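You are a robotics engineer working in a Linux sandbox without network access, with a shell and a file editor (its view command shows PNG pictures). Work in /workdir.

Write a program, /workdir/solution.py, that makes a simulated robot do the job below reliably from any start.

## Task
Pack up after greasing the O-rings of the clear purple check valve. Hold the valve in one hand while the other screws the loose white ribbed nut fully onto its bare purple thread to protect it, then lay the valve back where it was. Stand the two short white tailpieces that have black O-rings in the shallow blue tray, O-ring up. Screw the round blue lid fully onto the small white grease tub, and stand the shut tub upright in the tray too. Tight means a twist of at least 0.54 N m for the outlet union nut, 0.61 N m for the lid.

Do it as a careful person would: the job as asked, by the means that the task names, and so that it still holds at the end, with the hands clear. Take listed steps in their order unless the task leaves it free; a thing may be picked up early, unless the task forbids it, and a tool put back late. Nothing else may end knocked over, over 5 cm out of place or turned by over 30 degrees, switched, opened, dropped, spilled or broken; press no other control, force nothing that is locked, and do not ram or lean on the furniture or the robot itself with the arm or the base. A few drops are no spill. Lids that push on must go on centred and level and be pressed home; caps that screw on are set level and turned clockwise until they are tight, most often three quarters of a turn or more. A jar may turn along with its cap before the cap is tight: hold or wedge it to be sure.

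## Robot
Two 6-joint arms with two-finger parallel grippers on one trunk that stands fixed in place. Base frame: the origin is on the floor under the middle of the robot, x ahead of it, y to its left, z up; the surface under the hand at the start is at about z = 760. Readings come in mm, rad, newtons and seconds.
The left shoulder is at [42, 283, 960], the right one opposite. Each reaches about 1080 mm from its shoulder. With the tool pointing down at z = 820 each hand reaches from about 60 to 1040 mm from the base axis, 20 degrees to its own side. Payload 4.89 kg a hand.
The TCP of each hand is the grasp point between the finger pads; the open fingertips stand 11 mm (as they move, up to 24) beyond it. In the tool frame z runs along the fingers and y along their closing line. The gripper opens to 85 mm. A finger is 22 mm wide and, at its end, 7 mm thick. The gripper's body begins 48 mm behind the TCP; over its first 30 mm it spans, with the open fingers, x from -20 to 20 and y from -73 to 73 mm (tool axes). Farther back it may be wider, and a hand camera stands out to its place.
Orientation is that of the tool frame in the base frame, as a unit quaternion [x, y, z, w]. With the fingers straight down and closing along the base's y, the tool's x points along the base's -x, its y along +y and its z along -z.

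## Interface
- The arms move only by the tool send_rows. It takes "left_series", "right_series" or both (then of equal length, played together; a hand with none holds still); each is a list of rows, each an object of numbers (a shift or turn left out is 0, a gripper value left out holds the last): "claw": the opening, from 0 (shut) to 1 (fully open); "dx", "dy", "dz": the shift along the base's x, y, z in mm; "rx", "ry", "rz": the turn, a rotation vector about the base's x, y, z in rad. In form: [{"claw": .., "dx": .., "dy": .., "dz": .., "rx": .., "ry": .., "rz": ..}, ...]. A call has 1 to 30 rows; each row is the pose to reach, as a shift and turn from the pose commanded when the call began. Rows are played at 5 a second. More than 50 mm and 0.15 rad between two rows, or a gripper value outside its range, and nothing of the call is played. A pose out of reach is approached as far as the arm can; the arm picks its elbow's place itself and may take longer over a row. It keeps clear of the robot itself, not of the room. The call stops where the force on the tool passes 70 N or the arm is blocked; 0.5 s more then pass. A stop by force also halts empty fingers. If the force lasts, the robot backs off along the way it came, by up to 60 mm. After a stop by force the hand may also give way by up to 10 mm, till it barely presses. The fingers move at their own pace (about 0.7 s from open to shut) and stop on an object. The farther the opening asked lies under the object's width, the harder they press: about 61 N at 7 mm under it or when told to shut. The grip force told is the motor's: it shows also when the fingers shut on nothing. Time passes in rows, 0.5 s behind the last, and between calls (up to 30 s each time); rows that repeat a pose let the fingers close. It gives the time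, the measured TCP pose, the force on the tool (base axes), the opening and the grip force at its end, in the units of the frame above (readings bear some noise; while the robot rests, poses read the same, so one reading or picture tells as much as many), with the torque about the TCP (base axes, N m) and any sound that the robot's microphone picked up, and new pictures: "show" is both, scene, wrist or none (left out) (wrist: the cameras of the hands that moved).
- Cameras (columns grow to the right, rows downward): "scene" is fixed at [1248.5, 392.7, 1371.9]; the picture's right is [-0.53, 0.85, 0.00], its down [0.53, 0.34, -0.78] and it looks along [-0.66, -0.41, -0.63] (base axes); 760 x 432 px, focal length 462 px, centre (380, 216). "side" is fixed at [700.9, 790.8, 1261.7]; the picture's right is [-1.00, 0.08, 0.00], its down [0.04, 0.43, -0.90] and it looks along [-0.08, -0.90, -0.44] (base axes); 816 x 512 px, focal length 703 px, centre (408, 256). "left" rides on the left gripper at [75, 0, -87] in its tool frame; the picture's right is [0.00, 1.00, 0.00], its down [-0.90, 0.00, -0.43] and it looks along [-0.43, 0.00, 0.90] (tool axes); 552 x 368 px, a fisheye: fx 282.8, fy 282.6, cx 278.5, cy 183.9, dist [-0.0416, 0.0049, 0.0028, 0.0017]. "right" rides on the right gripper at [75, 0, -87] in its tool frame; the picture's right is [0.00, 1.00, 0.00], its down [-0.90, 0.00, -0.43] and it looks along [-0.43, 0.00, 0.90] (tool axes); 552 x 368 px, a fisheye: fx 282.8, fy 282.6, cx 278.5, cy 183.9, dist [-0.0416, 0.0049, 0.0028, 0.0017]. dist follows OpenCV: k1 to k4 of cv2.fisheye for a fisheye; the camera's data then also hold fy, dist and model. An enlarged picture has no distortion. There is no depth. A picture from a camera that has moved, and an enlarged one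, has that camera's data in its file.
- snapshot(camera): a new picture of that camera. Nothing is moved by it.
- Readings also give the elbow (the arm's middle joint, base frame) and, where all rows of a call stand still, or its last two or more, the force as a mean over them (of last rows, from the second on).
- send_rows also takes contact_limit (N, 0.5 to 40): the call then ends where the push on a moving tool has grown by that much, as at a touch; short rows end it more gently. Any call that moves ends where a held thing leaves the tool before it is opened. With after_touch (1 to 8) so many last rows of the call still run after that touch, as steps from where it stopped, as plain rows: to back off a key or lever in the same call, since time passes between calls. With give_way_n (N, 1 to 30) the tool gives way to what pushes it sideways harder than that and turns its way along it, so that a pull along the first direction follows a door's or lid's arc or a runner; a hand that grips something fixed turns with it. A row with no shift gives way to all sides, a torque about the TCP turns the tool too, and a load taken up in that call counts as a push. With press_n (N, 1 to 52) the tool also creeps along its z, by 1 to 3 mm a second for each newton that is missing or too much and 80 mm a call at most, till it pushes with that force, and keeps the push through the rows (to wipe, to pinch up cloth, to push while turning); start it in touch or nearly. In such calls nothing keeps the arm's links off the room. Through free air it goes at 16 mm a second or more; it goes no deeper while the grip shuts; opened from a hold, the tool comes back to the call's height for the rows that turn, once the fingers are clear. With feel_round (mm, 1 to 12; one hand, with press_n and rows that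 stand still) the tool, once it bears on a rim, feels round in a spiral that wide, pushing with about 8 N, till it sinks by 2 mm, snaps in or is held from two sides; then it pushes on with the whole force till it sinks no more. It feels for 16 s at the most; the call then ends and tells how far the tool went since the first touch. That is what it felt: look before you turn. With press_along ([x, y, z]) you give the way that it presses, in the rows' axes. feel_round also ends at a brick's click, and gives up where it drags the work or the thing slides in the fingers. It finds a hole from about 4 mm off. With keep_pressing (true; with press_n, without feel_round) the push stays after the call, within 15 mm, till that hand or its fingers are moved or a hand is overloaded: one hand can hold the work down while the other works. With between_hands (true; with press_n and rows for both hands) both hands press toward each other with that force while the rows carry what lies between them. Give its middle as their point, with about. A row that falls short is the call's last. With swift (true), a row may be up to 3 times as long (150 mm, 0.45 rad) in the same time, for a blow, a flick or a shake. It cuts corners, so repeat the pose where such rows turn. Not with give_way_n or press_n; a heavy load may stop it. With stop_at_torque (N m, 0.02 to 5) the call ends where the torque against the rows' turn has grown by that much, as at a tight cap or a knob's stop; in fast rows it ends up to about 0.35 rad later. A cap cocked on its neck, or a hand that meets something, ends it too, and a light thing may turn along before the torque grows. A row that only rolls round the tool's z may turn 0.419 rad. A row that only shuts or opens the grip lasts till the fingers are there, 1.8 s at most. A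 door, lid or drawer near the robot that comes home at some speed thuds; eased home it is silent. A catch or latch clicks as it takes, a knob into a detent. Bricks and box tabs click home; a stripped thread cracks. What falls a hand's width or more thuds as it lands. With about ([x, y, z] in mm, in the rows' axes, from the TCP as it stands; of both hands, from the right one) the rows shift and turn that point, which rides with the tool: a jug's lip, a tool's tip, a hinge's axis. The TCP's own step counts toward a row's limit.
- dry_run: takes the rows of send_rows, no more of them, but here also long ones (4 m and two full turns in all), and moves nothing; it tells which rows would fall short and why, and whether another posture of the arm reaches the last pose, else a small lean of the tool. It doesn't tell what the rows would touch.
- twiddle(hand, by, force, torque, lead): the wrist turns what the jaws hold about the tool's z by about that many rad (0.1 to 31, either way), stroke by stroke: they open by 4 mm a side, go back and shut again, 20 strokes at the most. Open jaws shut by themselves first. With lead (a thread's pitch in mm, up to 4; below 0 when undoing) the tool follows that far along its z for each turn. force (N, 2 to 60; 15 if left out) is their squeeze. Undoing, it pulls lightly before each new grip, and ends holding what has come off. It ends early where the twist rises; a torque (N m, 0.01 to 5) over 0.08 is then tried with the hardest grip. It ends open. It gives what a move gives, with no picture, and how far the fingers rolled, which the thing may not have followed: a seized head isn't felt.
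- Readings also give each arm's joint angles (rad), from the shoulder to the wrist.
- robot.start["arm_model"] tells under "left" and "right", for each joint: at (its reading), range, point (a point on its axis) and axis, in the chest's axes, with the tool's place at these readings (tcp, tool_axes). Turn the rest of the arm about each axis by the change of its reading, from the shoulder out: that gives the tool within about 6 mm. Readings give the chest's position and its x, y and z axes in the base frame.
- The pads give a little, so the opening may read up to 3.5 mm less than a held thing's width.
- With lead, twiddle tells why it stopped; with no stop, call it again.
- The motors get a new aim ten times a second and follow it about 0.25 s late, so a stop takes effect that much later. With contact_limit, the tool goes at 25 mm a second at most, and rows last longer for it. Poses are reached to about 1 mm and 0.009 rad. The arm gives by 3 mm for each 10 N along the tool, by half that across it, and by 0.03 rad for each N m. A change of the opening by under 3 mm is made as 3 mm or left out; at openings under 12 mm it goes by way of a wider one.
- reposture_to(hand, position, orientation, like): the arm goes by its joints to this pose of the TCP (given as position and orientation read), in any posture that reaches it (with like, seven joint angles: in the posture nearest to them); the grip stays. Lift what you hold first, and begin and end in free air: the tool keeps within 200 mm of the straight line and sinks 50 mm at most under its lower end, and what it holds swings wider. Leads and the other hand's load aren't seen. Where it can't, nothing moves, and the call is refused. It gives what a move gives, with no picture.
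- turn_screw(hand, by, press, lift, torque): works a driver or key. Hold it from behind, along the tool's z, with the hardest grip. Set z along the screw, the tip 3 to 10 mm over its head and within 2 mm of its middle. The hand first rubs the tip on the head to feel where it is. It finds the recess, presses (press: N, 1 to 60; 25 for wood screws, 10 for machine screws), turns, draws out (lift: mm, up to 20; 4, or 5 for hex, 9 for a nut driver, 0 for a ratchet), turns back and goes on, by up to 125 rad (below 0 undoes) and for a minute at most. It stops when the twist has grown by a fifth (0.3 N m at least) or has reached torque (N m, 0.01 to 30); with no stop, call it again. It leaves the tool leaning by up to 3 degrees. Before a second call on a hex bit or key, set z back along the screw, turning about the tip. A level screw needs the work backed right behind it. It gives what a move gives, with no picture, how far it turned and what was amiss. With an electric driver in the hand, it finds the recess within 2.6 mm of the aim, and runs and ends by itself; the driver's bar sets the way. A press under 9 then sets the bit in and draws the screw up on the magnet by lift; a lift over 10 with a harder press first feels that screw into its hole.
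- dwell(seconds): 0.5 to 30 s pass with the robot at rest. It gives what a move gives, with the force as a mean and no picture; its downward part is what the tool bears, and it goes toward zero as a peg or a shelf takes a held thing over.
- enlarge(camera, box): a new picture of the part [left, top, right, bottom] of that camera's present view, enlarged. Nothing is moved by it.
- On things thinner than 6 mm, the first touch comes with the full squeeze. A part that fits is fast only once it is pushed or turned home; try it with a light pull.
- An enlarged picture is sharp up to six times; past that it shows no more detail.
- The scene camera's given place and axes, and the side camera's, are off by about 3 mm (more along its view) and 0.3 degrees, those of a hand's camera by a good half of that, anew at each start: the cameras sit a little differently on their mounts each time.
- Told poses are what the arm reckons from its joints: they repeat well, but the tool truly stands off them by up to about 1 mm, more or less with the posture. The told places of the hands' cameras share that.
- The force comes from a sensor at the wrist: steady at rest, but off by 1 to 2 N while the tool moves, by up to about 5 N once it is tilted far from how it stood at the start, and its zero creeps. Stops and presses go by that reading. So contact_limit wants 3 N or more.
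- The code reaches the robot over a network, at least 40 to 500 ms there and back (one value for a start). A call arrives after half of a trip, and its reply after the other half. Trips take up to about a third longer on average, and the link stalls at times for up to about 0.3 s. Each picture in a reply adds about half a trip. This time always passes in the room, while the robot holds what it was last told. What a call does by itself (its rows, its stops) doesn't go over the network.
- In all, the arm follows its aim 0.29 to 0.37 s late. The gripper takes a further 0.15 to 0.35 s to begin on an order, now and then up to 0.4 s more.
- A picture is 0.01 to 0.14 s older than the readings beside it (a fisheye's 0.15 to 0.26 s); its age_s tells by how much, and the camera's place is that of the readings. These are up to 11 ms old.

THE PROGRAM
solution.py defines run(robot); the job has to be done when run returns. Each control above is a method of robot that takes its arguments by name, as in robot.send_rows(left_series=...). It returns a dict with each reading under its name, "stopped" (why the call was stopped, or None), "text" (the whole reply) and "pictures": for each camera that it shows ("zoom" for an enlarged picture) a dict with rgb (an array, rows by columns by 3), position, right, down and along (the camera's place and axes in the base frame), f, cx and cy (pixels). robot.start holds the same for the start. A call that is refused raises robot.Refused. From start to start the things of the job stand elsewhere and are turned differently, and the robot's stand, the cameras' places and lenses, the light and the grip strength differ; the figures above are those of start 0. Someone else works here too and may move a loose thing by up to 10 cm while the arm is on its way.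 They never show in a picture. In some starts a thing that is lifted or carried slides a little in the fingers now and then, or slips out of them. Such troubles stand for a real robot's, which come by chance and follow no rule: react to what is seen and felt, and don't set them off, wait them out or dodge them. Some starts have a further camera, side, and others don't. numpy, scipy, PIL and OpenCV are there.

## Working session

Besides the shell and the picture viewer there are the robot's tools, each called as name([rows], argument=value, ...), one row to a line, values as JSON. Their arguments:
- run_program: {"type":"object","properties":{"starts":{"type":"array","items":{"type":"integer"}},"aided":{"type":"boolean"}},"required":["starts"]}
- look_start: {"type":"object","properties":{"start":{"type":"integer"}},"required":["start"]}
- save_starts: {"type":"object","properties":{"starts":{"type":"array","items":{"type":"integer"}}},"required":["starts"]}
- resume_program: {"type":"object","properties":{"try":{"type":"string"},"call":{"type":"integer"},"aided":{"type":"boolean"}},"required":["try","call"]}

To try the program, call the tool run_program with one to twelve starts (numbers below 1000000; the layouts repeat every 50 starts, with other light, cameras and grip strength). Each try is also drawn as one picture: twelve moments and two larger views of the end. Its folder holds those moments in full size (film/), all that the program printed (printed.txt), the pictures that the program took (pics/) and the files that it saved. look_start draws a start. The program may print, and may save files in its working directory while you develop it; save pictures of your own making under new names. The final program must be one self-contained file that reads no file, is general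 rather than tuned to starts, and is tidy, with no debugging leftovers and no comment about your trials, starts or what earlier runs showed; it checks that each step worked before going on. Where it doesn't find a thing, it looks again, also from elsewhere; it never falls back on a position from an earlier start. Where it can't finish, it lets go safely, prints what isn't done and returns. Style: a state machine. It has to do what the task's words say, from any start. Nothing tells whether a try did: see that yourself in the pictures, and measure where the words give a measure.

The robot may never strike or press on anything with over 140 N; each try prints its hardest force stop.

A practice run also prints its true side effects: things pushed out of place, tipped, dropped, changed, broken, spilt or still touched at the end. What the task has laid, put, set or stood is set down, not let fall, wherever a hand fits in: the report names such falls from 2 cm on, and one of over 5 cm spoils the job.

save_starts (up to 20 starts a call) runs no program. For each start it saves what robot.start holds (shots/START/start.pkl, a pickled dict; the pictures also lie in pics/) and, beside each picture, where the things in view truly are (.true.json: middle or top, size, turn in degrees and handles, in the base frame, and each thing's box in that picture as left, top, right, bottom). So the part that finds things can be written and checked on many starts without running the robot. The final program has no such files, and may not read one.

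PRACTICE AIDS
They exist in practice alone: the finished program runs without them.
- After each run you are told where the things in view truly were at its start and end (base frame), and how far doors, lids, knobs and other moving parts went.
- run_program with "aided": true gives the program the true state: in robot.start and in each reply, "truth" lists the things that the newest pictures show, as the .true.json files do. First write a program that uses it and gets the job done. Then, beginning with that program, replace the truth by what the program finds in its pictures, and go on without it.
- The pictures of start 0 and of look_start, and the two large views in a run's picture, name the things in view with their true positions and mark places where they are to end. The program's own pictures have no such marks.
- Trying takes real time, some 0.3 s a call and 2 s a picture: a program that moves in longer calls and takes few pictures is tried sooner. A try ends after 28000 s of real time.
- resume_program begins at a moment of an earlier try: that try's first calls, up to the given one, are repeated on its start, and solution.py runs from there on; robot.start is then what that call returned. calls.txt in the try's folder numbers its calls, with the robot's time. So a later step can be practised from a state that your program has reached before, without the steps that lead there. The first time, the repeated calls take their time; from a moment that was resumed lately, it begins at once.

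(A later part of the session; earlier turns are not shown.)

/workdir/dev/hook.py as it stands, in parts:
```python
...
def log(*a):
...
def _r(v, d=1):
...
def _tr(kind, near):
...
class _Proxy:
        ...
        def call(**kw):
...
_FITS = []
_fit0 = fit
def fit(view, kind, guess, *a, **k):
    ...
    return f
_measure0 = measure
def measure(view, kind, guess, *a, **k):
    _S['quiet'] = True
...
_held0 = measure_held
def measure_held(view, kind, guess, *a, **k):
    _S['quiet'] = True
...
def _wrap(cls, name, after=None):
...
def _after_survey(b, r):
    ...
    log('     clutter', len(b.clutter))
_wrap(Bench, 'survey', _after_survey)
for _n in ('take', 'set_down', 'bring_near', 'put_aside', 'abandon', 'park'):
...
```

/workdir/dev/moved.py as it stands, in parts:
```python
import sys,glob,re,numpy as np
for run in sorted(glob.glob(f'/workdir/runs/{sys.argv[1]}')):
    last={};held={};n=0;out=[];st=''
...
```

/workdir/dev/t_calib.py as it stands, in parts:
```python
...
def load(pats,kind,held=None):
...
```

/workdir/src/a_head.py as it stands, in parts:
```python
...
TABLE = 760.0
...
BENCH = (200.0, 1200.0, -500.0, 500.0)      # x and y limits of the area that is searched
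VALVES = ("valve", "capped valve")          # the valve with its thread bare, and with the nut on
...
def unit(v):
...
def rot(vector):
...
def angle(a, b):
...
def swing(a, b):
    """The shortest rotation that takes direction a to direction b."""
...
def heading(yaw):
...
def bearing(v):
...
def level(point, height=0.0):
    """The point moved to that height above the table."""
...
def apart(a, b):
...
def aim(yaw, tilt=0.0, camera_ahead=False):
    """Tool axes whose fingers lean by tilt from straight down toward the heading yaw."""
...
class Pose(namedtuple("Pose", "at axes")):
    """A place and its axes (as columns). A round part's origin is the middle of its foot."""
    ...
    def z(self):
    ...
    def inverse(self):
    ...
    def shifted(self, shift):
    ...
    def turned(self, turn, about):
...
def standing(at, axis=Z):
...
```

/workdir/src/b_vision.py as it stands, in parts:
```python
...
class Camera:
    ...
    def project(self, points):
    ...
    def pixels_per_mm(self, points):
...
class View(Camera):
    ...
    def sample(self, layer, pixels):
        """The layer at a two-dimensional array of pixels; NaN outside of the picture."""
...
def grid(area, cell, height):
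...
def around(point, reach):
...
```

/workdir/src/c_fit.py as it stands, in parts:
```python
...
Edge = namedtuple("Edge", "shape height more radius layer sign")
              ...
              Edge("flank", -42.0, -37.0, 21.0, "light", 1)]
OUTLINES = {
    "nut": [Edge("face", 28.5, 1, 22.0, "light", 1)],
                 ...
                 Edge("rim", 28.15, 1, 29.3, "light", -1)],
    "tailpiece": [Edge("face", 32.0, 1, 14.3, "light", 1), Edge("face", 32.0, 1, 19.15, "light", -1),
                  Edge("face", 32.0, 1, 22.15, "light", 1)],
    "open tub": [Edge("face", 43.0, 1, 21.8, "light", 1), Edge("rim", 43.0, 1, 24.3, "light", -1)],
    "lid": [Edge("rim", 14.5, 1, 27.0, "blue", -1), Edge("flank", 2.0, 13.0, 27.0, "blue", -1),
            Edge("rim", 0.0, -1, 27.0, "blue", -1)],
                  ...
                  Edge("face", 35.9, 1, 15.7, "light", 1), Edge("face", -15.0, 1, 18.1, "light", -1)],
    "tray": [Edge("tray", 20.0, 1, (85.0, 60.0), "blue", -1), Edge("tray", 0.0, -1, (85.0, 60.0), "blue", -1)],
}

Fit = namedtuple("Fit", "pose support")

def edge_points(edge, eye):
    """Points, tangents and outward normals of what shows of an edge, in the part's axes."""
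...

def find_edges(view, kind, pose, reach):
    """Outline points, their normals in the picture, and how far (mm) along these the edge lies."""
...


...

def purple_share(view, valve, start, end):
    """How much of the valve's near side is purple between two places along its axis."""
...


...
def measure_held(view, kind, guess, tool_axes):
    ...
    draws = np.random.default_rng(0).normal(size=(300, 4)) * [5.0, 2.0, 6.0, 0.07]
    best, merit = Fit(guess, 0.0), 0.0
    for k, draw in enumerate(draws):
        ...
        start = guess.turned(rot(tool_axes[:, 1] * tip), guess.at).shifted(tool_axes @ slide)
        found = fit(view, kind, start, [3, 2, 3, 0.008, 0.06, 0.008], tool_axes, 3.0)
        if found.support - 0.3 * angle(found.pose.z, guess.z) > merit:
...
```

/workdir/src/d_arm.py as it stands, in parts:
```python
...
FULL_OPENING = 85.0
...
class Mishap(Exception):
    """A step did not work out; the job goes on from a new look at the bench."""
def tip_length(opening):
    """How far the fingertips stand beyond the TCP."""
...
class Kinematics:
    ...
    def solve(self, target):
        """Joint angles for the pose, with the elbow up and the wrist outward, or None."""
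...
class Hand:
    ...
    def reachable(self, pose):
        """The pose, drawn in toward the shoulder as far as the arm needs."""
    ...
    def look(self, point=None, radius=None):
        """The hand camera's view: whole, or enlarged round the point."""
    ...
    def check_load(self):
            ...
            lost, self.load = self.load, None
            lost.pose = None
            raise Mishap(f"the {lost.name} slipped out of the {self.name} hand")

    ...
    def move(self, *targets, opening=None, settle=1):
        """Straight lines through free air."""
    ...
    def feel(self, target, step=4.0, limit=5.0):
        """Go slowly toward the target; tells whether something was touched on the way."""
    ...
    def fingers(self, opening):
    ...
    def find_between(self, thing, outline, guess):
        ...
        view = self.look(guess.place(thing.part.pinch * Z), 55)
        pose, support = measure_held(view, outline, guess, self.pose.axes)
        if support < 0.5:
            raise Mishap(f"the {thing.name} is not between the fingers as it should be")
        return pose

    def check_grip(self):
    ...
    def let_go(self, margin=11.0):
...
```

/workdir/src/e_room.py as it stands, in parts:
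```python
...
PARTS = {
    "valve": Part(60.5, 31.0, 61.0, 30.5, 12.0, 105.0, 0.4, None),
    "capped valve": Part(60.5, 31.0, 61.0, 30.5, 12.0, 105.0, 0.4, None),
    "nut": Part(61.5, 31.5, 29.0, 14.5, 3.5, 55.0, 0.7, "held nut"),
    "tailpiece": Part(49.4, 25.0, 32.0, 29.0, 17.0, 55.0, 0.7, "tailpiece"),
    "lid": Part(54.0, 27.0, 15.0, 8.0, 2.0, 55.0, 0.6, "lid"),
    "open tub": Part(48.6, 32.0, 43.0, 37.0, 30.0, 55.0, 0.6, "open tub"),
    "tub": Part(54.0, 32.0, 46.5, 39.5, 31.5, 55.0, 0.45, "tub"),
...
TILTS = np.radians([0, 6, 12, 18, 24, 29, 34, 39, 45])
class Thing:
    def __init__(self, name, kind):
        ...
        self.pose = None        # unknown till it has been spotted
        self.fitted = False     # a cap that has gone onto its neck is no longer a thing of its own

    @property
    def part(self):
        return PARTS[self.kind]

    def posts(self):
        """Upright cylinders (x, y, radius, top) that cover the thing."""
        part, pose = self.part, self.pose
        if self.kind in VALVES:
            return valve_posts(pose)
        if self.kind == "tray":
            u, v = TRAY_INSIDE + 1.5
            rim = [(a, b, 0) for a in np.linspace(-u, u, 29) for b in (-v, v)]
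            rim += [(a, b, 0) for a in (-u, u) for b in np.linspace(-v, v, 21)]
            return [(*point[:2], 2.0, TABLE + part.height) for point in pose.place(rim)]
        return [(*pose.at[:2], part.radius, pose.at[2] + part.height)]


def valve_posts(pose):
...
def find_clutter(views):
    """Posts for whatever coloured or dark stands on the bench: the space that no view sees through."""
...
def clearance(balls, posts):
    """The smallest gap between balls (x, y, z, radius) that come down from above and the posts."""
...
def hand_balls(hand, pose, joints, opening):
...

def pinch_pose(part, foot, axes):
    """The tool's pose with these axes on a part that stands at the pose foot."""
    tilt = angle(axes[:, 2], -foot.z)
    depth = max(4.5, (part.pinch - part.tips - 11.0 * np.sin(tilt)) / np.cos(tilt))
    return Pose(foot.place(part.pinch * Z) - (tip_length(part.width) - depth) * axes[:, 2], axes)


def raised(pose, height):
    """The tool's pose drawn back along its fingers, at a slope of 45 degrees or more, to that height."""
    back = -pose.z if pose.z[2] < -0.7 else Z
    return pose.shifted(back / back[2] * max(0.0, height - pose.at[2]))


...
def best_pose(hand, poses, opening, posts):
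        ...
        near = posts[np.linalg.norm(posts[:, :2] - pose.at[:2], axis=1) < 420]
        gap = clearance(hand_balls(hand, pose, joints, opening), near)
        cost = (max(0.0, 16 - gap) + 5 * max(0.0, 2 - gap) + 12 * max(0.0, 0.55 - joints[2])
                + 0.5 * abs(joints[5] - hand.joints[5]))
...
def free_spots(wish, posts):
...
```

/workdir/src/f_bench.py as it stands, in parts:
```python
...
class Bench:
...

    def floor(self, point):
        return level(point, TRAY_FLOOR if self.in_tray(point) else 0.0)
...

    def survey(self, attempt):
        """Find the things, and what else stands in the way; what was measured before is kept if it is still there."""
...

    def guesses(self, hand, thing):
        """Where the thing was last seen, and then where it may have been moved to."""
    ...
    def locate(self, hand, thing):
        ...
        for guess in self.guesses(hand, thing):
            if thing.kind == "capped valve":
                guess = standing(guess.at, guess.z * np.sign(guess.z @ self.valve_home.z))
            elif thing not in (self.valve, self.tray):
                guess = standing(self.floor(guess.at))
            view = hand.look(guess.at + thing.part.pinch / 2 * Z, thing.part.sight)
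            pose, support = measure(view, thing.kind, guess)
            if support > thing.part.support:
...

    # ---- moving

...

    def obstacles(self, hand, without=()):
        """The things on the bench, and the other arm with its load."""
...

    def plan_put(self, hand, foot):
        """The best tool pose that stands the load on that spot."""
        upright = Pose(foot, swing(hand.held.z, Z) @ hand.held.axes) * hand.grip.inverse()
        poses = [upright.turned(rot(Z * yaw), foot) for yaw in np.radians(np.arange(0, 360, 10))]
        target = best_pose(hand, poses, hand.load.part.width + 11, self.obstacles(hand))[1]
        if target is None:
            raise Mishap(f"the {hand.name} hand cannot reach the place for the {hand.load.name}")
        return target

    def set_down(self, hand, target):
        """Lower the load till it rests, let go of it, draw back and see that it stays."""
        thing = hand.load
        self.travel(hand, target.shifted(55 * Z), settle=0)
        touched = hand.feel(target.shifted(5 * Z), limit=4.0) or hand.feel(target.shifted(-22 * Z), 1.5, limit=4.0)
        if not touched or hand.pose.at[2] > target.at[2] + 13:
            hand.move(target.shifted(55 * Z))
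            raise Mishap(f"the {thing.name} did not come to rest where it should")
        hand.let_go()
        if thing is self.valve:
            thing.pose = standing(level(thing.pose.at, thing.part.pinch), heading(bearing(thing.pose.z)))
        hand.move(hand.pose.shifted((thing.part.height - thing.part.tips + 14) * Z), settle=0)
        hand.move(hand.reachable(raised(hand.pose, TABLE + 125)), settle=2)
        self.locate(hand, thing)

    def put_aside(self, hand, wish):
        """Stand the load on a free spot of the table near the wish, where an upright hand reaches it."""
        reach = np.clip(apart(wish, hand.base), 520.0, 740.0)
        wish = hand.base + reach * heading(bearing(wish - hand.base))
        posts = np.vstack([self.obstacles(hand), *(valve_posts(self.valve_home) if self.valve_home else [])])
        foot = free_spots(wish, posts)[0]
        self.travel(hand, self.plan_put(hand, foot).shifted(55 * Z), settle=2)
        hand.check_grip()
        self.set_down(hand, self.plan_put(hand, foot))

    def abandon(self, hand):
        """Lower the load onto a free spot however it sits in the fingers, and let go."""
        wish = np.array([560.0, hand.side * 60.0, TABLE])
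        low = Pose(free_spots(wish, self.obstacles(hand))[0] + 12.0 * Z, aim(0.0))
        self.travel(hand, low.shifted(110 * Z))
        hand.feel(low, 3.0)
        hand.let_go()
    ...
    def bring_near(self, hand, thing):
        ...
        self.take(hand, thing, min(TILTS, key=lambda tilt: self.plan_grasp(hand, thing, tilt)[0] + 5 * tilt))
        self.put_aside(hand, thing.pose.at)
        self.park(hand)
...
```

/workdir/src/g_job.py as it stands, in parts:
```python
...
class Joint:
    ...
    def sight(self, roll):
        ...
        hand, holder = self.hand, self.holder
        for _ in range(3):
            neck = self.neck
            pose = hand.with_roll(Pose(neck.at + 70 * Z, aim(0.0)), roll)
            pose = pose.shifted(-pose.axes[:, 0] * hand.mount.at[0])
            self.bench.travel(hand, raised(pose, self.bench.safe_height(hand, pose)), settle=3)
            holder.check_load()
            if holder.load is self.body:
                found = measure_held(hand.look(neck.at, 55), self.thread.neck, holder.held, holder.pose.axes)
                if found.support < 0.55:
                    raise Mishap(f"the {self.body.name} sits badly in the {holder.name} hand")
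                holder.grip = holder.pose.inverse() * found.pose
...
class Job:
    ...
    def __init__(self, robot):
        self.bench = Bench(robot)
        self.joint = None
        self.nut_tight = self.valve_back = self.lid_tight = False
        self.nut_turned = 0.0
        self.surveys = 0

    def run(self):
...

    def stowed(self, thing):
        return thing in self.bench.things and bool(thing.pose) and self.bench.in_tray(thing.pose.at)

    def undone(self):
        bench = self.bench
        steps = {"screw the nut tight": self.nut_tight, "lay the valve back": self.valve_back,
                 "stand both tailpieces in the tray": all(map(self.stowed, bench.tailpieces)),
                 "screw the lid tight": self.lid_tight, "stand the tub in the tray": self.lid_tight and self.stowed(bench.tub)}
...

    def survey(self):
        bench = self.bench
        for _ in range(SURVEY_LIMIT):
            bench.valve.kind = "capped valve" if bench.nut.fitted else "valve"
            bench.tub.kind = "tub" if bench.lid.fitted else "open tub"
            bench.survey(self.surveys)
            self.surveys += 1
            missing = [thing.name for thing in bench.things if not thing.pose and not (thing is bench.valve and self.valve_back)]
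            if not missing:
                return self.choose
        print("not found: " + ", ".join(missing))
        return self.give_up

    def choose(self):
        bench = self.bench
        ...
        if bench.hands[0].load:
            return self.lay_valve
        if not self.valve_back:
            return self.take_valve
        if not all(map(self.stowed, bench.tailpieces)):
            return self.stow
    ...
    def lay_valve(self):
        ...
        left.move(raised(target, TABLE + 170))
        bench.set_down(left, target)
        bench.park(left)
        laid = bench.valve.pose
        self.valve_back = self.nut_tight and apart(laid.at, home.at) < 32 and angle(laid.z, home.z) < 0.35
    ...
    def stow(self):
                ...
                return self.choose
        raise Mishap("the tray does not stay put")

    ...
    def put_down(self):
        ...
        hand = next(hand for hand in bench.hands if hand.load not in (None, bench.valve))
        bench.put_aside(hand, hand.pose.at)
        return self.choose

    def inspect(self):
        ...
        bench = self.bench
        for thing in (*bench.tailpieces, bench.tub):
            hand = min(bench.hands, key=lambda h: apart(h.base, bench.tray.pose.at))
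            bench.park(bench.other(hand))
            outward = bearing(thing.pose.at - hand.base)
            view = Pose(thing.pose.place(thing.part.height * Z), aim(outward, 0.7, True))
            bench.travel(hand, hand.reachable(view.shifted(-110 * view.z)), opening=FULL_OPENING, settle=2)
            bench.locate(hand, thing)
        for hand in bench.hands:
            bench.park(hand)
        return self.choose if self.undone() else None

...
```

```bash
cd /workdir
git init -q . 2>/dev/null; printf 'runs\nshots\nview\nstart0\n__pycache__\nsrc_009\n' > .gitignore; git add -A >/dev/null 2>&1; git -c user.name=x -c user.email=x@x commit -qm "010" 2>&1 | tail -1
mv src/g_job.py src/h_job.py
cat > dev/ed.py <<'EOF'
def sub(path, old, new):
    path='/workdir/'+path; s=open(path).read(); assert s.count(old)==1, (path, old[:70], s.count(old)); open(path,'w').write(s.replace(old,new))
def between(path, a, b, new):
    """replace from the start of a up to (not including) b; b=None: to the end"""
    path='/workdir/'+path; s=open(path).read(); assert s.count(a)==1, (path, a, s.count(a)); i=s.index(a); j=len(s) if b is None else s.index(b,i+len(a)); open(path,'w').write(s[:i]+new+s[j:])
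EOF
cd dev && python - <<'EOF'
from ed import *
c='src/c_fit.py'
between(c,'def find_edges(','def purple_share(','''def find_edges(view, outline, pose, reach):
    """Outline points, their normals in the picture, and how far (mm) along these the edge lies."""
    eye = pose.inverse().place(view.eye)
    step = min(0.25, reach / 8)
    steps = np.arange(-reach - 3 * step, reach + 3.01 * step, step)
    rows = [(np.zeros((0, 3)), np.zeros((0, 2)), np.zeros(0))]
    for edge in OUTLINES[outline]:
        points, tangents, normals = edge_points(edge, eye)
        if not len(points):
            continue
        world = pose.place(points)
        pixels = view.project(world)
        along, outward = (view.project(pose.place(points + 0.05 * way)) - pixels for way in (tangents, normals))
        across = unit(along @ [[0.0, 1.0], [-1.0, 0.0]] + 1e-12)
        across *= np.sign(np.sum(across * outward, axis=1))[:, None]
        scale = view.pixels_per_mm(world)
        profile = view.sample(edge.layer, pixels[:, None] + steps[:, None] * (across * scale[:, None])[:, None])
        slope = cv2.GaussianBlur(np.gradient(profile, step, axis=1), (0, 1), 0.2 / step)
        inside = ~np.isnan(slope[:, len(steps) // 2])
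        slope = np.nan_to_num(np.abs(slope) if edge.sign == 0 else slope * edge.sign)
        middle = slope[:, 1:-1]
        peaks = np.where((middle >= slope[:, :-2]) & (middle > slope[:, 2:]), np.maximum(middle, 0), 0)
        best = np.argmax(np.sqrt(peaks) * np.exp(-0.5 * (steps[1:-1] / reach) ** 2), axis=1)
        before, top, after = (slope[np.arange(len(best)), best + k] for k in range(3))
        offset = steps[best + 1] + step * np.clip(0.5 * (after - before) / (2 * top - before - after + 1e-9), -1, 1)
        offset[peaks[np.arange(len(best)), best] < 0.035] = np.nan
        rows.append((world[inside], across[inside] / scale[inside, None], offset[inside]))
    return [np.concatenate(column) for column in zip(*rows)]


def edge_slopes(view, outline, pose, reach, frame):
    """How far the edges lie from the outline, and how that changes as the part moves along and about the frame."""
    world, across, offset = find_edges(view, outline, pose, reach)
    moves = np.array([*(np.broadcast_to(axis, world.shape) for axis in frame.T),
                      *(np.cross(axis, world - pose.at) for axis in frame.T)])
    slopes = np.sum((view.project(world + 1e-3 * moves) - view.project(world)) * across, axis=2).T / 1e-3
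    return np.c_[offset, slopes][~np.isnan(offset)]


def fit(views, outline, guess, play, frame=np.eye(3), reach=5.0, close=0.6):
    """Move the part from the guess till its outline lies on the edges in the views.

    play: how far it is likely to be off, along and about the axes of frame. The support is
    the share of the outline that has an edge closer than `close`; hits is how many points that is.
    """
    play = np.asarray(play, float)
    pose, change = guess, np.zeros(6)
    for width in np.geomspace(reach, 1.5 * close, 6):
        rows = np.vstack([edge_slopes(view, outline, pose, width, frame) for view in views])
        if len(rows) < 15:
            return Fit(guess, 0.0, 0)
        offset, slopes, step = rows[:, 0], rows[:, 1:] * play, np.zeros(6)
        for _ in range(6):
            weight = 20.0 / len(rows) / (0.15 * width) ** 2 / (1 + ((offset - slopes @ step) / (0.4 * width)) ** 2) ** 2
            step = np.linalg.solve(slopes.T @ (slopes * weight[:, None]) + np.eye(6),
                                   slopes.T @ (weight * offset) - change / np.maximum(play, 1e-9))
        change = change + step * play
        pose = Pose(guess.at + frame @ change[:3], rot(frame @ change[3:]) @ guess.axes)
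    offset = np.concatenate([find_edges(view, outline, pose, 2.5 * close)[2] for view in views])
    hits = int(np.sum(np.abs(np.nan_to_num(offset, nan=9.0)) < close))
    return Fit(pose, hits / max(len(offset), 30), hits)


def best_fit(fits, enough=1.0):
    """The fit with the most support, or the first one that has enough."""
    best = None
    for found in fits:
        if best is None or found.support > best.support:
            best = found
        if best.support > enough:
            break
    return best


''')
sub(c,'"pose support")','"pose support hits")')
between(c,'def measure(view','def measure_held(','''def fit_valve(view, kind, guess):
    """Fit the lying valve; the support is cut where its ends have the wrong colours."""
    found = fit([view], kind, guess, [8, 8, 1, 0, 0, 0.15], close=1.0)
    inlet = purple_share(view, found.pose, -72, -54)
    outlet = purple_share(view, found.pose, 54, 72) if kind == "capped valve" else 1 - purple_share(view, found.pose, 48, 60)
    return found._replace(support=found.support * np.clip(1.3 - inlet - outlet, 0, 1))


def measure(view, kind, guess):
    """Fit a thing that rests on the table, or in the tray, near the guess."""
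    if kind == "tray":
        return fit([view], kind, guess, [10, 10, 1, 0, 0, 0.1], reach=14.0, close=1.2)
    if kind in VALVES:
        ways = (guess.z, -guess.z) if kind == "valve" else (guess.z,)
        return best_fit(fit_valve(view, kind, standing(guess.at - back * way + side * np.cross(Z, way), way))
                        for way in ways for back in range(-28, 33, 6) for side in (0, -6, 6))
    shifts = [np.zeros(3)] + [reach * heading(a) for reach in (4.0, 9.0) for a in np.arange(0, 6.2, 4.2 / reach)]
    return best_fit((fit([view], kind, guess.shifted(shift), [6, 6, 2, 0, 0, 0], reach=4.0) for shift in shifts), 0.9)


''')
sub(c,'best, merit = Fit(guess, 0.0), 0.0','best, merit = Fit(guess, 0.0, 0), 0.0')
sub(c,'def measure_held(view, kind, guess','def measure_held(view, outline, guess')
sub(c,'found = fit(view, kind, start,','found = fit([view], outline, start,')
sub(c,'''    "tray": [Edge''','''    "whole nut": [Edge("face", 28.5, 1, 22.05, "light", 0), Edge("face", 0.0, -1, 26.3, "light", 0),
                  Edge("rim", 28.15, 1, 29.3, "light", 0), Edge("rim", 0.0, -1, 30.0, "light", 0),
                  Edge("flank", 3.0, 26.0, 30.2, "light", 0)],
    "whole tailpiece": TAILPIECE_TOP + [Edge("face", 0.0, -1, 16.7, "light", 1), Edge("rim", 32.0, 1, 24.7, "light", 0),
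                                        Edge("rim", 0.0, -1, 21.0, "light", 0), Edge("flank", 2.0, 18.0, 21.0, "light", 0)],
    "whole lid": LID_TOP + [Edge("rim", 0.0, -1, 27.0, "blue", -1), Edge("face", 0.0, -1, 25.0, "light", 0)],
    "whole tub": SHUT_TUB + [Edge("flank", 5.0, 15.0, 32.3, "light", 0)],
    "tray": [Edge''')
between(c,'    "tailpiece": [Edge','    "open tub"','    "tailpiece": TAILPIECE_TOP,\n')
between(c,'    "lid": [Edge','    "valve":','''    "lid": LID_TOP + [Edge("rim", 0.0, -1, 27.0, "blue", -1)],
    "lid top": LID_TOP,
    "tub": SHUT_TUB,
''')
sub(c,'OUTLINES = {','''TAILPIECE_TOP = [Edge("face", 32.0, 1, 14.3, "light", 1), Edge("face", 32.0, 1, 19.15, "light", -1),
                 Edge("face", 32.0, 1, 22.15, "light", 1)]
LID_TOP = [Edge("rim", 14.5, 1, 27.0, "blue", -1), Edge("flank", 2.0, 13.0, 27.0, "blue", -1)]
SHUT_TUB = [Edge("rim", 46.0, 1, 27.0, "blue", -1), Edge("flank", 33.0, 44.0, 27.0, "blue", -1),
            Edge("rim", 27.5, -1, 27.5, "blue", -1), Edge("rim", 3.0, -1, 32.3, "light", 0)]
OUTLINES = {''')
d='src/d_arm.py'
sub(d,'''        pose, support = measure_held(view, outline, guess, self.pose.axes)
        if support < 0.5:''','''        found = measure_held(view, outline, guess, self.pose.axes)
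        if found.support < 0.5:''')
sub(d,'''as it should be")
        return pose''','''as it should be")
        return found.pose''')
sub(d,'''            lost.pose = None
''','''            lost.lose(self.pose.at)
''')
e='src/e_room.py'
sub(e,'''        self.fitted = False ''','''        self.lost_at = None     # where it was last, if it has gone from there
        self.fitted = False ''')
sub(e,'''    def posts(self):
''','''    @property
    def upset(self):
        """Whether a thing that should stand lies on its side or upside down."""
        return bool(self.pose) and self.kind not in VALVES and self.pose.z[2] < 0.7

    @property
    def middle(self):
        return self.pose.place(self.part.height / 2 * Z * (self.kind not in VALVES))

    def lose(self, place):
        self.pose, self.lost_at = None, place

    def posts(self):
''')
sub(e,'''        return [(*pose.at[:2], part.radius, pose.at[2] + part.height)]''','''        if self.upset:
            return [(*self.middle[:2], part.radius + 5, self.middle[2] + part.radius)]
        return [(*pose.at[:2], part.radius, pose.at[2] + part.height)]''')
between(e,'def pinch_pose(','def raised(','''def pinch_pose(part, foot, axes):
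    """The tool's pose with these axes on a part that stands at the pose foot."""
    tilt = angle(axes[:, 2], -foot.z)
    room = part.pinch - part.tips
    depth = max(4.5, (room - 11.0 * np.sin(tilt)) / np.cos(tilt))
    aside = np.clip(11.0 - (room - depth * np.cos(tilt)) / (np.sin(tilt) + 1e-6), 0.0, 7.0) * (depth == 4.5)
    back = tip_length(part.width) - depth
    return Pose(foot.place(part.pinch * Z) + axes @ [aside * np.sign(axes[:, 0] @ foot.z), 0.0, -back], axes)


''')
sub(e,'''        gap = clearance(hand_balls(hand, pose, joints, opening), near)
''','''        balls = hand_balls(hand, pose, joints, opening)
        gap = min(clearance(balls, near), np.min((balls[:, 2] - balls[:, 3])[balls[:, 3] > 10]) - TABLE)
''')
f='src/f_bench.py'
between(f,'    def survey(self, attempt):','    def guesses(','''    def survey(self, views):
        """Find the things in the views, and what else stands in the way.

        What was measured before is kept if it is still there. Lost things are left to a closer search.
        """
        known = {thing: thing.pose for thing in self.things
                 if thing.lost_at is None and not thing.upset and not self.stowed(thing)}
        places = [(*place, kind) for kind in sorted({thing.kind for thing in known}) for place in poll(views, kind)]
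        for thing in known:
            thing.pose = None
        for votes, pose, kind in sorted(places, key=lambda place: -place[0]):
            shifts = {thing: apart(last.at, pose.at) if last else 150.0
                      for thing, last in known.items() if thing.kind == kind and not thing.pose}
            thing = min(shifts, key=shifts.get, default=None)
            if thing and votes > 0.9 and not self.occupied(pose.at, thing):
                thing.pose = known[thing] if shifts[thing] < 20 else pose
        for thing, last in known.items():
            if last and not thing.pose:
                thing.lose(last.at)
        self.clutter = find_clutter(views)
        self.forget_clutter()

    def forget_clutter(self):
        """Drop the clutter that is only a thing of the job."""
        clutter = self.clutter
        posts = np.vstack([post for thing in self.things if thing.pose for post in thing.posts()] + [np.zeros(4)])
        beside = np.min(np.linalg.norm(clutter[:, None, :2] - posts[:, :2], axis=2) - posts[:, 2], axis=1)
        self.clutter = clutter[(beside > 18) & ~np.array([self.in_tray(post[:3]) for post in clutter], bool)]

''')
sub(f,'''    def floor(self, point):''','''    def stowed(self, thing):
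        """Whether it stands in the tray."""
        return (thing in self.things and thing is not self.tray and bool(thing.pose)
                and not thing.upset and self.in_tray(thing.pose.at))

    def floor(self, point):''')
between(f,'            pose, support = measure(view, thing.kind, guess)','    # ---- moving','''            pose, support, _ = measure(view, thing.kind, guess)
            if support > thing.part.support:
                if thing not in (self.valve, self.tray):
                    hand.camera_error = hand.camera_error + 0.7 * (pose.at[2] - guess.at[2]) * Z @ hand.pose.axes
                thing.pose = pose.shifted(Z * (guess.at[2] - pose.at[2]))
                return apart(last.at, pose.at) + 60 * angle(last.z, pose.z)
        thing.lose(last.at)
        raise Mishap(f"the {thing.name} is not where it was")

    def locate_tray(self, hand):
        """Measure the tray; what stands in it has gone along if it was moved. Returns its change of pose."""
        last, goods = self.tray.pose, [thing for thing in self.things if self.stowed(thing)]
        moved = self.locate(hand, self.tray)
        if self.tray.pose.axes[:, 0] @ last.axes[:, 0] < 0:
            self.tray.pose = self.tray.pose.turned(rot(np.pi * Z), self.tray.pose.at)
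        change = self.tray.pose * last.inverse()
        for thing in goods if moved > 15 else ():
            thing.pose = standing(change.place(thing.pose.at))
        return change

''')
between(f,'    def plan_put(','    def abandon(','''    def plan_put(self, hand, foot):
        """The best tool pose that stands the load on that spot."""
        upright = Pose(foot, swing(hand.held.z, Z) @ hand.held.axes)
        return self.best_put(hand, [upright.turned(rot(Z * yaw), foot) for yaw in np.radians(np.arange(0, 360, 10))])

    def best_put(self, hand, places):
        """The best tool pose that has the load at one of these poses."""
        poses = [place * hand.grip.inverse() for place in places]
        target = best_pose(hand, poses, hand.opening + 11, self.obstacles(hand))[1]
        if target is None:
            raise Mishap(f"the {hand.name} hand cannot reach the place for the {hand.load.name}")
        return target

    def set_down(self, hand, target):
        """Lower the load till it rests, let go of it and draw back."""
        thing = hand.load
        self.travel(hand, target.shifted(55 * Z), settle=0)
        touched = hand.feel(target.shifted(5 * Z), limit=4.0) or hand.feel(target.shifted(-22 * Z), 1.5, limit=4.0)
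        if not touched or hand.pose.at[2] > target.at[2] + 13:
            hand.move(target.shifted(55 * Z))
            raise Mishap(f"the {thing.name} did not come to rest where it should")
        hand.let_go()
        hand.move(hand.pose.shifted((thing.part.height - thing.part.tips + 14) * Z), settle=0)
        hand.move(hand.reachable(raised(hand.pose, TABLE + 125)), settle=2)

    def free_spot(self, hand, wish):
        """A free spot of the table near the wish, where the hand is handy."""
        reach = np.clip(apart(wish, hand.base), 560.0, 720.0)
        posts = np.vstack([self.obstacles(hand), *(valve_posts(self.valve_home) if self.valve_home else [])])
        return free_spots(hand.base + reach * heading(bearing(wish - hand.base)), posts)[0]

    def put_aside(self, hand):
        """Stand the load on the table, and see that it stands."""
        thing, foot = hand.load, self.free_spot(hand, hand.pose.at)
        self.travel(hand, self.plan_put(hand, foot).shifted(55 * Z), settle=2)
        hand.check_grip()
        self.set_down(hand, self.plan_put(hand, foot))
        self.locate(hand, thing)

''')
sub(f,'self.put_aside(hand, thing.pose.at)','self.put_aside(hand)')
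sub(f,'''        wish = np.array([560.0, hand.side * 60.0, TABLE])
        low = Pose(free_spots(wish, self.obstacles(hand))[0] + 12.0 * Z, aim(0.0))''','''        low = Pose(self.free_spot(hand, np.array([600.0, 0.0, TABLE])) + 12.0 * Z, aim(0.0))''')
sub(f,'''            if thing.kind == "capped valve":
                guess = standing(guess.at, guess.z * np.sign(guess.z @ self.valve_home.z))
            elif thing not in (self.valve, self.tray):''','''            if thing is self.valve:
                way = guess.z if thing.kind == "valve" else guess.z * np.sign(guess.z @ self.valve_home.z)
                guess = standing(level(guess.at, thing.part.pinch), heading(bearing(way)))
            elif thing is not self.tray:''')
h='src/h_job.py'
between(h,'    def stowed(self, thing):','    def undone(','')
import re
p='/workdir/'+h; s=open(p).read().replace('self.stowed','bench.stowed'); open(p,'w').write(s)
between(h,'    def survey(self):','    def choose(','''    def survey(self):
        bench = self.bench
        for attempt in range(SURVEY_LIMIT):
            bench.valve.kind = "capped valve" if bench.nut.fitted else "valve"
            bench.tub.kind = "tub" if bench.lid.fitted else "open tub"
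            views = bench.tour(attempt)
            self.rescue.survey(views)
            missing = [thing for thing in bench.things if not thing.pose and not (thing is bench.valve and self.valve_back)]
            if not missing:
                return self.choose
        print("not found: " + ", ".join(thing.name for thing in missing))
        return self.give_up

''')
sub(h,'        self.surveys = 0\n','')
sub(h,'        self.joint = None\n        self.nut_tight =','        self.rescue = Rescue(self.bench)\n        self.joint = None\n        self.nut_tight =')
sub(h,'''            return self.lay_valve
        if not self.valve_back:''','''            return self.lay_valve
        if any(thing.upset for thing in bench.things):
            return self.stand_up
        if not self.valve_back:''')
sub(h,'''        bench.set_down(left, target)
''','''        bench.set_down(left, target)
        bench.locate(left, bench.valve)
''')
between(h,'''        for _ in range(3):
            tray = bench.tray.pose''','        raise Mishap("the tray does','''        for _ in range(3):
            bench.travel(hand, raised(bench.plan_put(hand, foot).shifted(55 * Z), TABLE + 150), settle=2)
            planned, foot = foot, bench.locate_tray(hand).place(foot)
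            if apart(planned, foot) < 15:
                hand.move(bench.plan_put(hand, foot).shifted(55 * Z), settle=2)
                hand.check_grip()
                bench.set_down(hand, bench.plan_put(hand, foot))
                bench.locate(hand, thing)
                return self.choose
''')
sub(h,'bench.put_aside(hand, hand.pose.at)\n        return self.choose\n','''bench.put_aside(hand)
        return self.choose

    def stand_up(self):
        self.rescue.quarter_turn(next(thing for thing in self.bench.things if thing.upset))
        return self.choose
''')
between(h,'''        for thing in (*bench.tailpieces, bench.tub):
            hand = min''','        for hand in bench.hands:\n            bench.park(hand)\n        return self.choose if','''        hand = min(bench.hands, key=lambda h: apart(h.base, bench.tray.pose.at))
        bench.park(bench.other(hand))
        bench.look_down(hand, bench.tray.middle, 150.0)
        bench.locate_tray(hand)
        for thing in (*bench.tailpieces, bench.tub):
            bench.locate(hand, thing)
''')
sub(f,'''    def obstacles(self''','''    def look_down(self, hand, point, distance, yaw=0.0):
        """Aim the hand's camera at the point, from as nearly above it as the arm reaches.

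        yaw: the side that the camera stands on, 0 for the robot's.
        """
        outward = bearing(point - hand.base)
        for tilt in TILTS:
            axes = rot(Z * outward) @ rot(-Y * tilt) @ aim(yaw)
            pose = Pose(point - distance * axes[:, 2], axes)
            if hand.arm.solve(pose.shifted(20 * heading(outward))) is not None:
                return self.travel(hand, pose, opening=FULL_OPENING, settle=2)
        raise Mishap(f"the {hand.name} hand cannot look at {point.round()}")

    def obstacles(self''')
k='dev/hook.py'
between(k,'_fit0 = fit','_measure0 = measure','')
sub(k,"_wrap(Bench, 'survey', _after_survey)","_wrap(Rescue, 'survey', lambda r, _: _after_survey(r.bench, _))\nfor _n in ('examine', 'quarter_turn'): _wrap(Rescue, _n, lambda r, x: log('     ->', [(t.name, t.pose and _r(t.middle), t.pose and _r(t.pose.z, 2), t.pose and _tr(t.kind, t.pose.at)) for t in r.bench.things if t.upset or not t.pose]))")
EOF
cat > ../src/g_rescue.py <<'EOF'

# ---------------------------------------------------------------- things that have been dropped

# How a part is taken when it is upside down, measured from its top.
UPTURNED = {"nut": PARTS["nut"], "lid": PARTS["lid"],
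            "tailpiece": PARTS["tailpiece"]._replace(width=42.0, pinch=24.0, tips=11.0),
            "tub": PARTS["tub"]._replace(width=64.0, pinch=37.0, tips=25.0)}
# The height of its axis and the axis's slope when it lies on its side.
LYING = {"nut": (30.3, 0.0), "lid": (27.0, 0.0), "tailpiece": (23.0, 0.13), "tub": (32.0, 0.0)}
# Leans of the tool for a quarter turn, and whether its camera is then on top.
QUARTER_LEANS = (np.radians(50), True), (np.radians(40), False)


def busy_map(views):
    """For each cell of the bench, how rich in edges the views agree it is."""
    points = grid(BENCH, 4.0, 20.0)
    maps = []
    for view in views:
        light = view.layers["light"]
        edges = np.hypot(*np.gradient(light)) + np.hypot(*np.gradient(view.layers["blue"]))
        view.layers["busy"] = cv2.GaussianBlur(np.minimum(edges, 0.08), (0, 0), 2.0)
        plane = view.sample("busy", view.project(points))
        maps.append(cv2.blur(plane - np.nanpercentile(plane, 25), (9, 9)))
    return points, np.sort(np.nan_to_num(maps, nan=0.03), axis=0)[1]


def resting_poses(kind, place):
    """Ways in which a part may have come to rest about the place, each with the frame that it can move in."""
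    height, (lying, slope) = PARTS[kind].height, LYING[kind]
    for shift in grid(around(place, 14.0), 7.0, place[2] - TABLE).reshape(-1, 3) + [3.5, 3.5, 0.0]:
        yield standing(shift), [6, 6, 2, 0, 0, 0]
        yield standing(shift + height * Z, -Z), [6, 6, 2, 0, 0, 0]
        for yaw in np.radians(np.arange(0, 360, 20)):
            axis = unit(heading(yaw) + slope * Z)
            yield standing(shift + lying * Z - height / 2 * axis, axis), [6, 6, 2, 0.06, 0.06, 0.2]


def measure_any_way(views, kind, place):
    """Fit a part that stands, lies or is upside down about the place."""
    fits = (fit(views, "whole " + kind, pose, play, close=0.8) for pose, play in resting_poses(kind, place))
    return max(fits, key=lambda found: found.hits * (2 - 1 / max(found.support, 0.5)) + found.support)


class Rescue:
    """Finds a thing that is gone from its place, and stands it up again if it has toppled."""

    def __init__(self, bench):
        self.bench = bench
        self.first_map = None

    def survey(self, views):
        bench = self.bench
        points, busy = busy_map(views)
        if self.first_map is None:
            self.first_map = cv2.dilate(busy.astype(np.float32), np.ones((3, 3), np.uint8))
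        for thing in bench.valve, bench.tray:
            thing.lost_at = None
        bench.survey(views)
        for thing in bench.things:
            if thing.lost_at is not None and thing.kind in LYING:
                any(self.examine(thing, place) for place in self.suspects(thing, views, points, busy - self.first_map))
            elif thing.lost_at is not None:
                thing.lost_at = None
        bench.forget_clutter()

    def suspects(self, thing, views, points, news):
        """Places where the lost thing may be, the likeliest first."""
        bench = self.bench
        news = cv2.GaussianBlur(news.astype(np.float32), (0, 0), 2.0)
        peaks = (news == cv2.dilate(news, np.ones((11, 11), np.uint8))) & (news > 0.004)
        places = [(votes, pose.at) for votes, pose in poll(views, thing.kind) if votes > 0.9]
        places += [(100 * news[i, j], points[i, j]) for i, j in zip(*np.nonzero(peaks))]
        places += [(1.0, thing.lost_at)]
        chosen = []
        for _, place in sorted(places, key=lambda p: apart(p[1], thing.lost_at) / 150 - p[0]):
            if not bench.occupied(place, thing) and all(apart(place, other) > 20 for other in chosen):
                chosen.append(bench.floor(place))
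        return chosen[:5]

    def examine(self, thing, place):
        """Look at the place from three sides; tells whether the thing is there."""
        bench = self.bench
        hand = min(bench.hands, key=lambda h: apart(h.base, place) + 500 * bool(h.load))
        bench.park(bench.other(hand))
        views = []
        for yaw in (-2.1, 0.0, 2.1):
            bench.look_down(hand, place + 20 * Z, 110.0, yaw)
            views.append(hand.look(place + 20 * Z, 65.0))
        found = measure_any_way(views, thing.kind, place)
        if found.support > 0.6:
            thing.pose, thing.lost_at = found.pose, None
            if not thing.upset:
                thing.pose = standing(bench.floor(found.pose.at))
        return found.support > 0.6

    def grasps(self, thing):
        """Grasps of the toppled thing as (part, poses): those for a quarter turn, and those that only move it."""
        pose, part = thing.pose, thing.part
        if pose.z[2] < -0.7:
            part, foot = UPTURNED[thing.kind], standing(pose.place(part.height * Z))
            yaws = np.radians(np.arange(0, 360, 15))
            return (part, [pinch_pose(part, foot, aim(yaw, *lean)) for yaw in yaws for lean in QUARTER_LEANS],
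                    [pinch_pose(part, foot, aim(yaw, 0.0)) for yaw in yaws])
        yaw, pinch = bearing(-pose.z), pose.place(part.pinch * Z)
        steep = [aim(yaw, tilt, tilt > 0) for tilt in np.radians([-35, -20, -1, 1, 20])]
        return (part, [pinch_pose(part, pose, aim(yaw, *lean)) for lean in QUARTER_LEANS],
                [Pose(pinch - (tip_length(part.width) - 10) * axes[:, 2], axes) for axes in steep])

    def quarter_turn(self, thing):
        """Turn the thing a quarter of a turn toward upright, or else move it to where that can be done."""
        bench = self.bench
        part, turning, moving = self.grasps(thing)
        plans = [(cost + extra, pose, hand, not extra) for hand in bench.hands for extra, poses in ((0, turning), (25, moving))
                 for cost, pose in [best_pose(hand, poses, part.width + 16, bench.posts([thing]))]]
        _, grasp, hand, turns = min(plans, key=lambda plan: plan[0])
        if grasp is None:
            raise Mishap(f"no hand reaches the toppled {thing.name}")
        bench.park(bench.other(hand))
        bench.travel(hand, grasp.shifted(-45 * grasp.z), opening=part.width + 16, settle=2)
        if hand.feel(grasp) or not hand.grasp(thing, part.width):
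            hand.fingers(part.width + 16)
            thing.lose(thing.middle)
            raise Mishap(f"the toppled {thing.name} could not be picked up")
        hand.move(hand.pose.shifted(60 * Z), settle=0)
        held, spot = hand.held, bench.free_spot(hand, hand.pose.at)
        if turns and held.z[2] > -0.7:
            target = bench.plan_put(hand, spot)
        else:
            axis = -heading(bearing(hand.pose.z)) if turns else held.z
            height = LYING[thing.kind][0] if axis[2] > -0.7 else thing.part.height / 2
            rest = Pose(spot + height * Z - thing.part.height / 2 * axis, swing(held.z, axis) @ held.axes)
            across = bearing(spot - hand.base) + np.pi / 2 - bearing(axis)
            target = bench.best_put(hand, [rest.turned(rot(Z * (across + turn)), spot)
                                           for turn in np.radians([-20, 0, 20, 160, 180, 200])])
        bench.set_down(hand, target)
        place = bench.floor(thing.middle)
        thing.lose(place)
        if not self.examine(thing, place):
            raise Mishap(f"the {thing.name} did not stay where it was put")
EOF
cd .. && python dev/build.py hook && python dev/names.py
```

```text
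bash: line 82: git: command not found
1890 lines
undefined []
unused []
self attrs unknown {'at'}
long lines [820, 1158, 1274, 1533, 1652, 1763]
```

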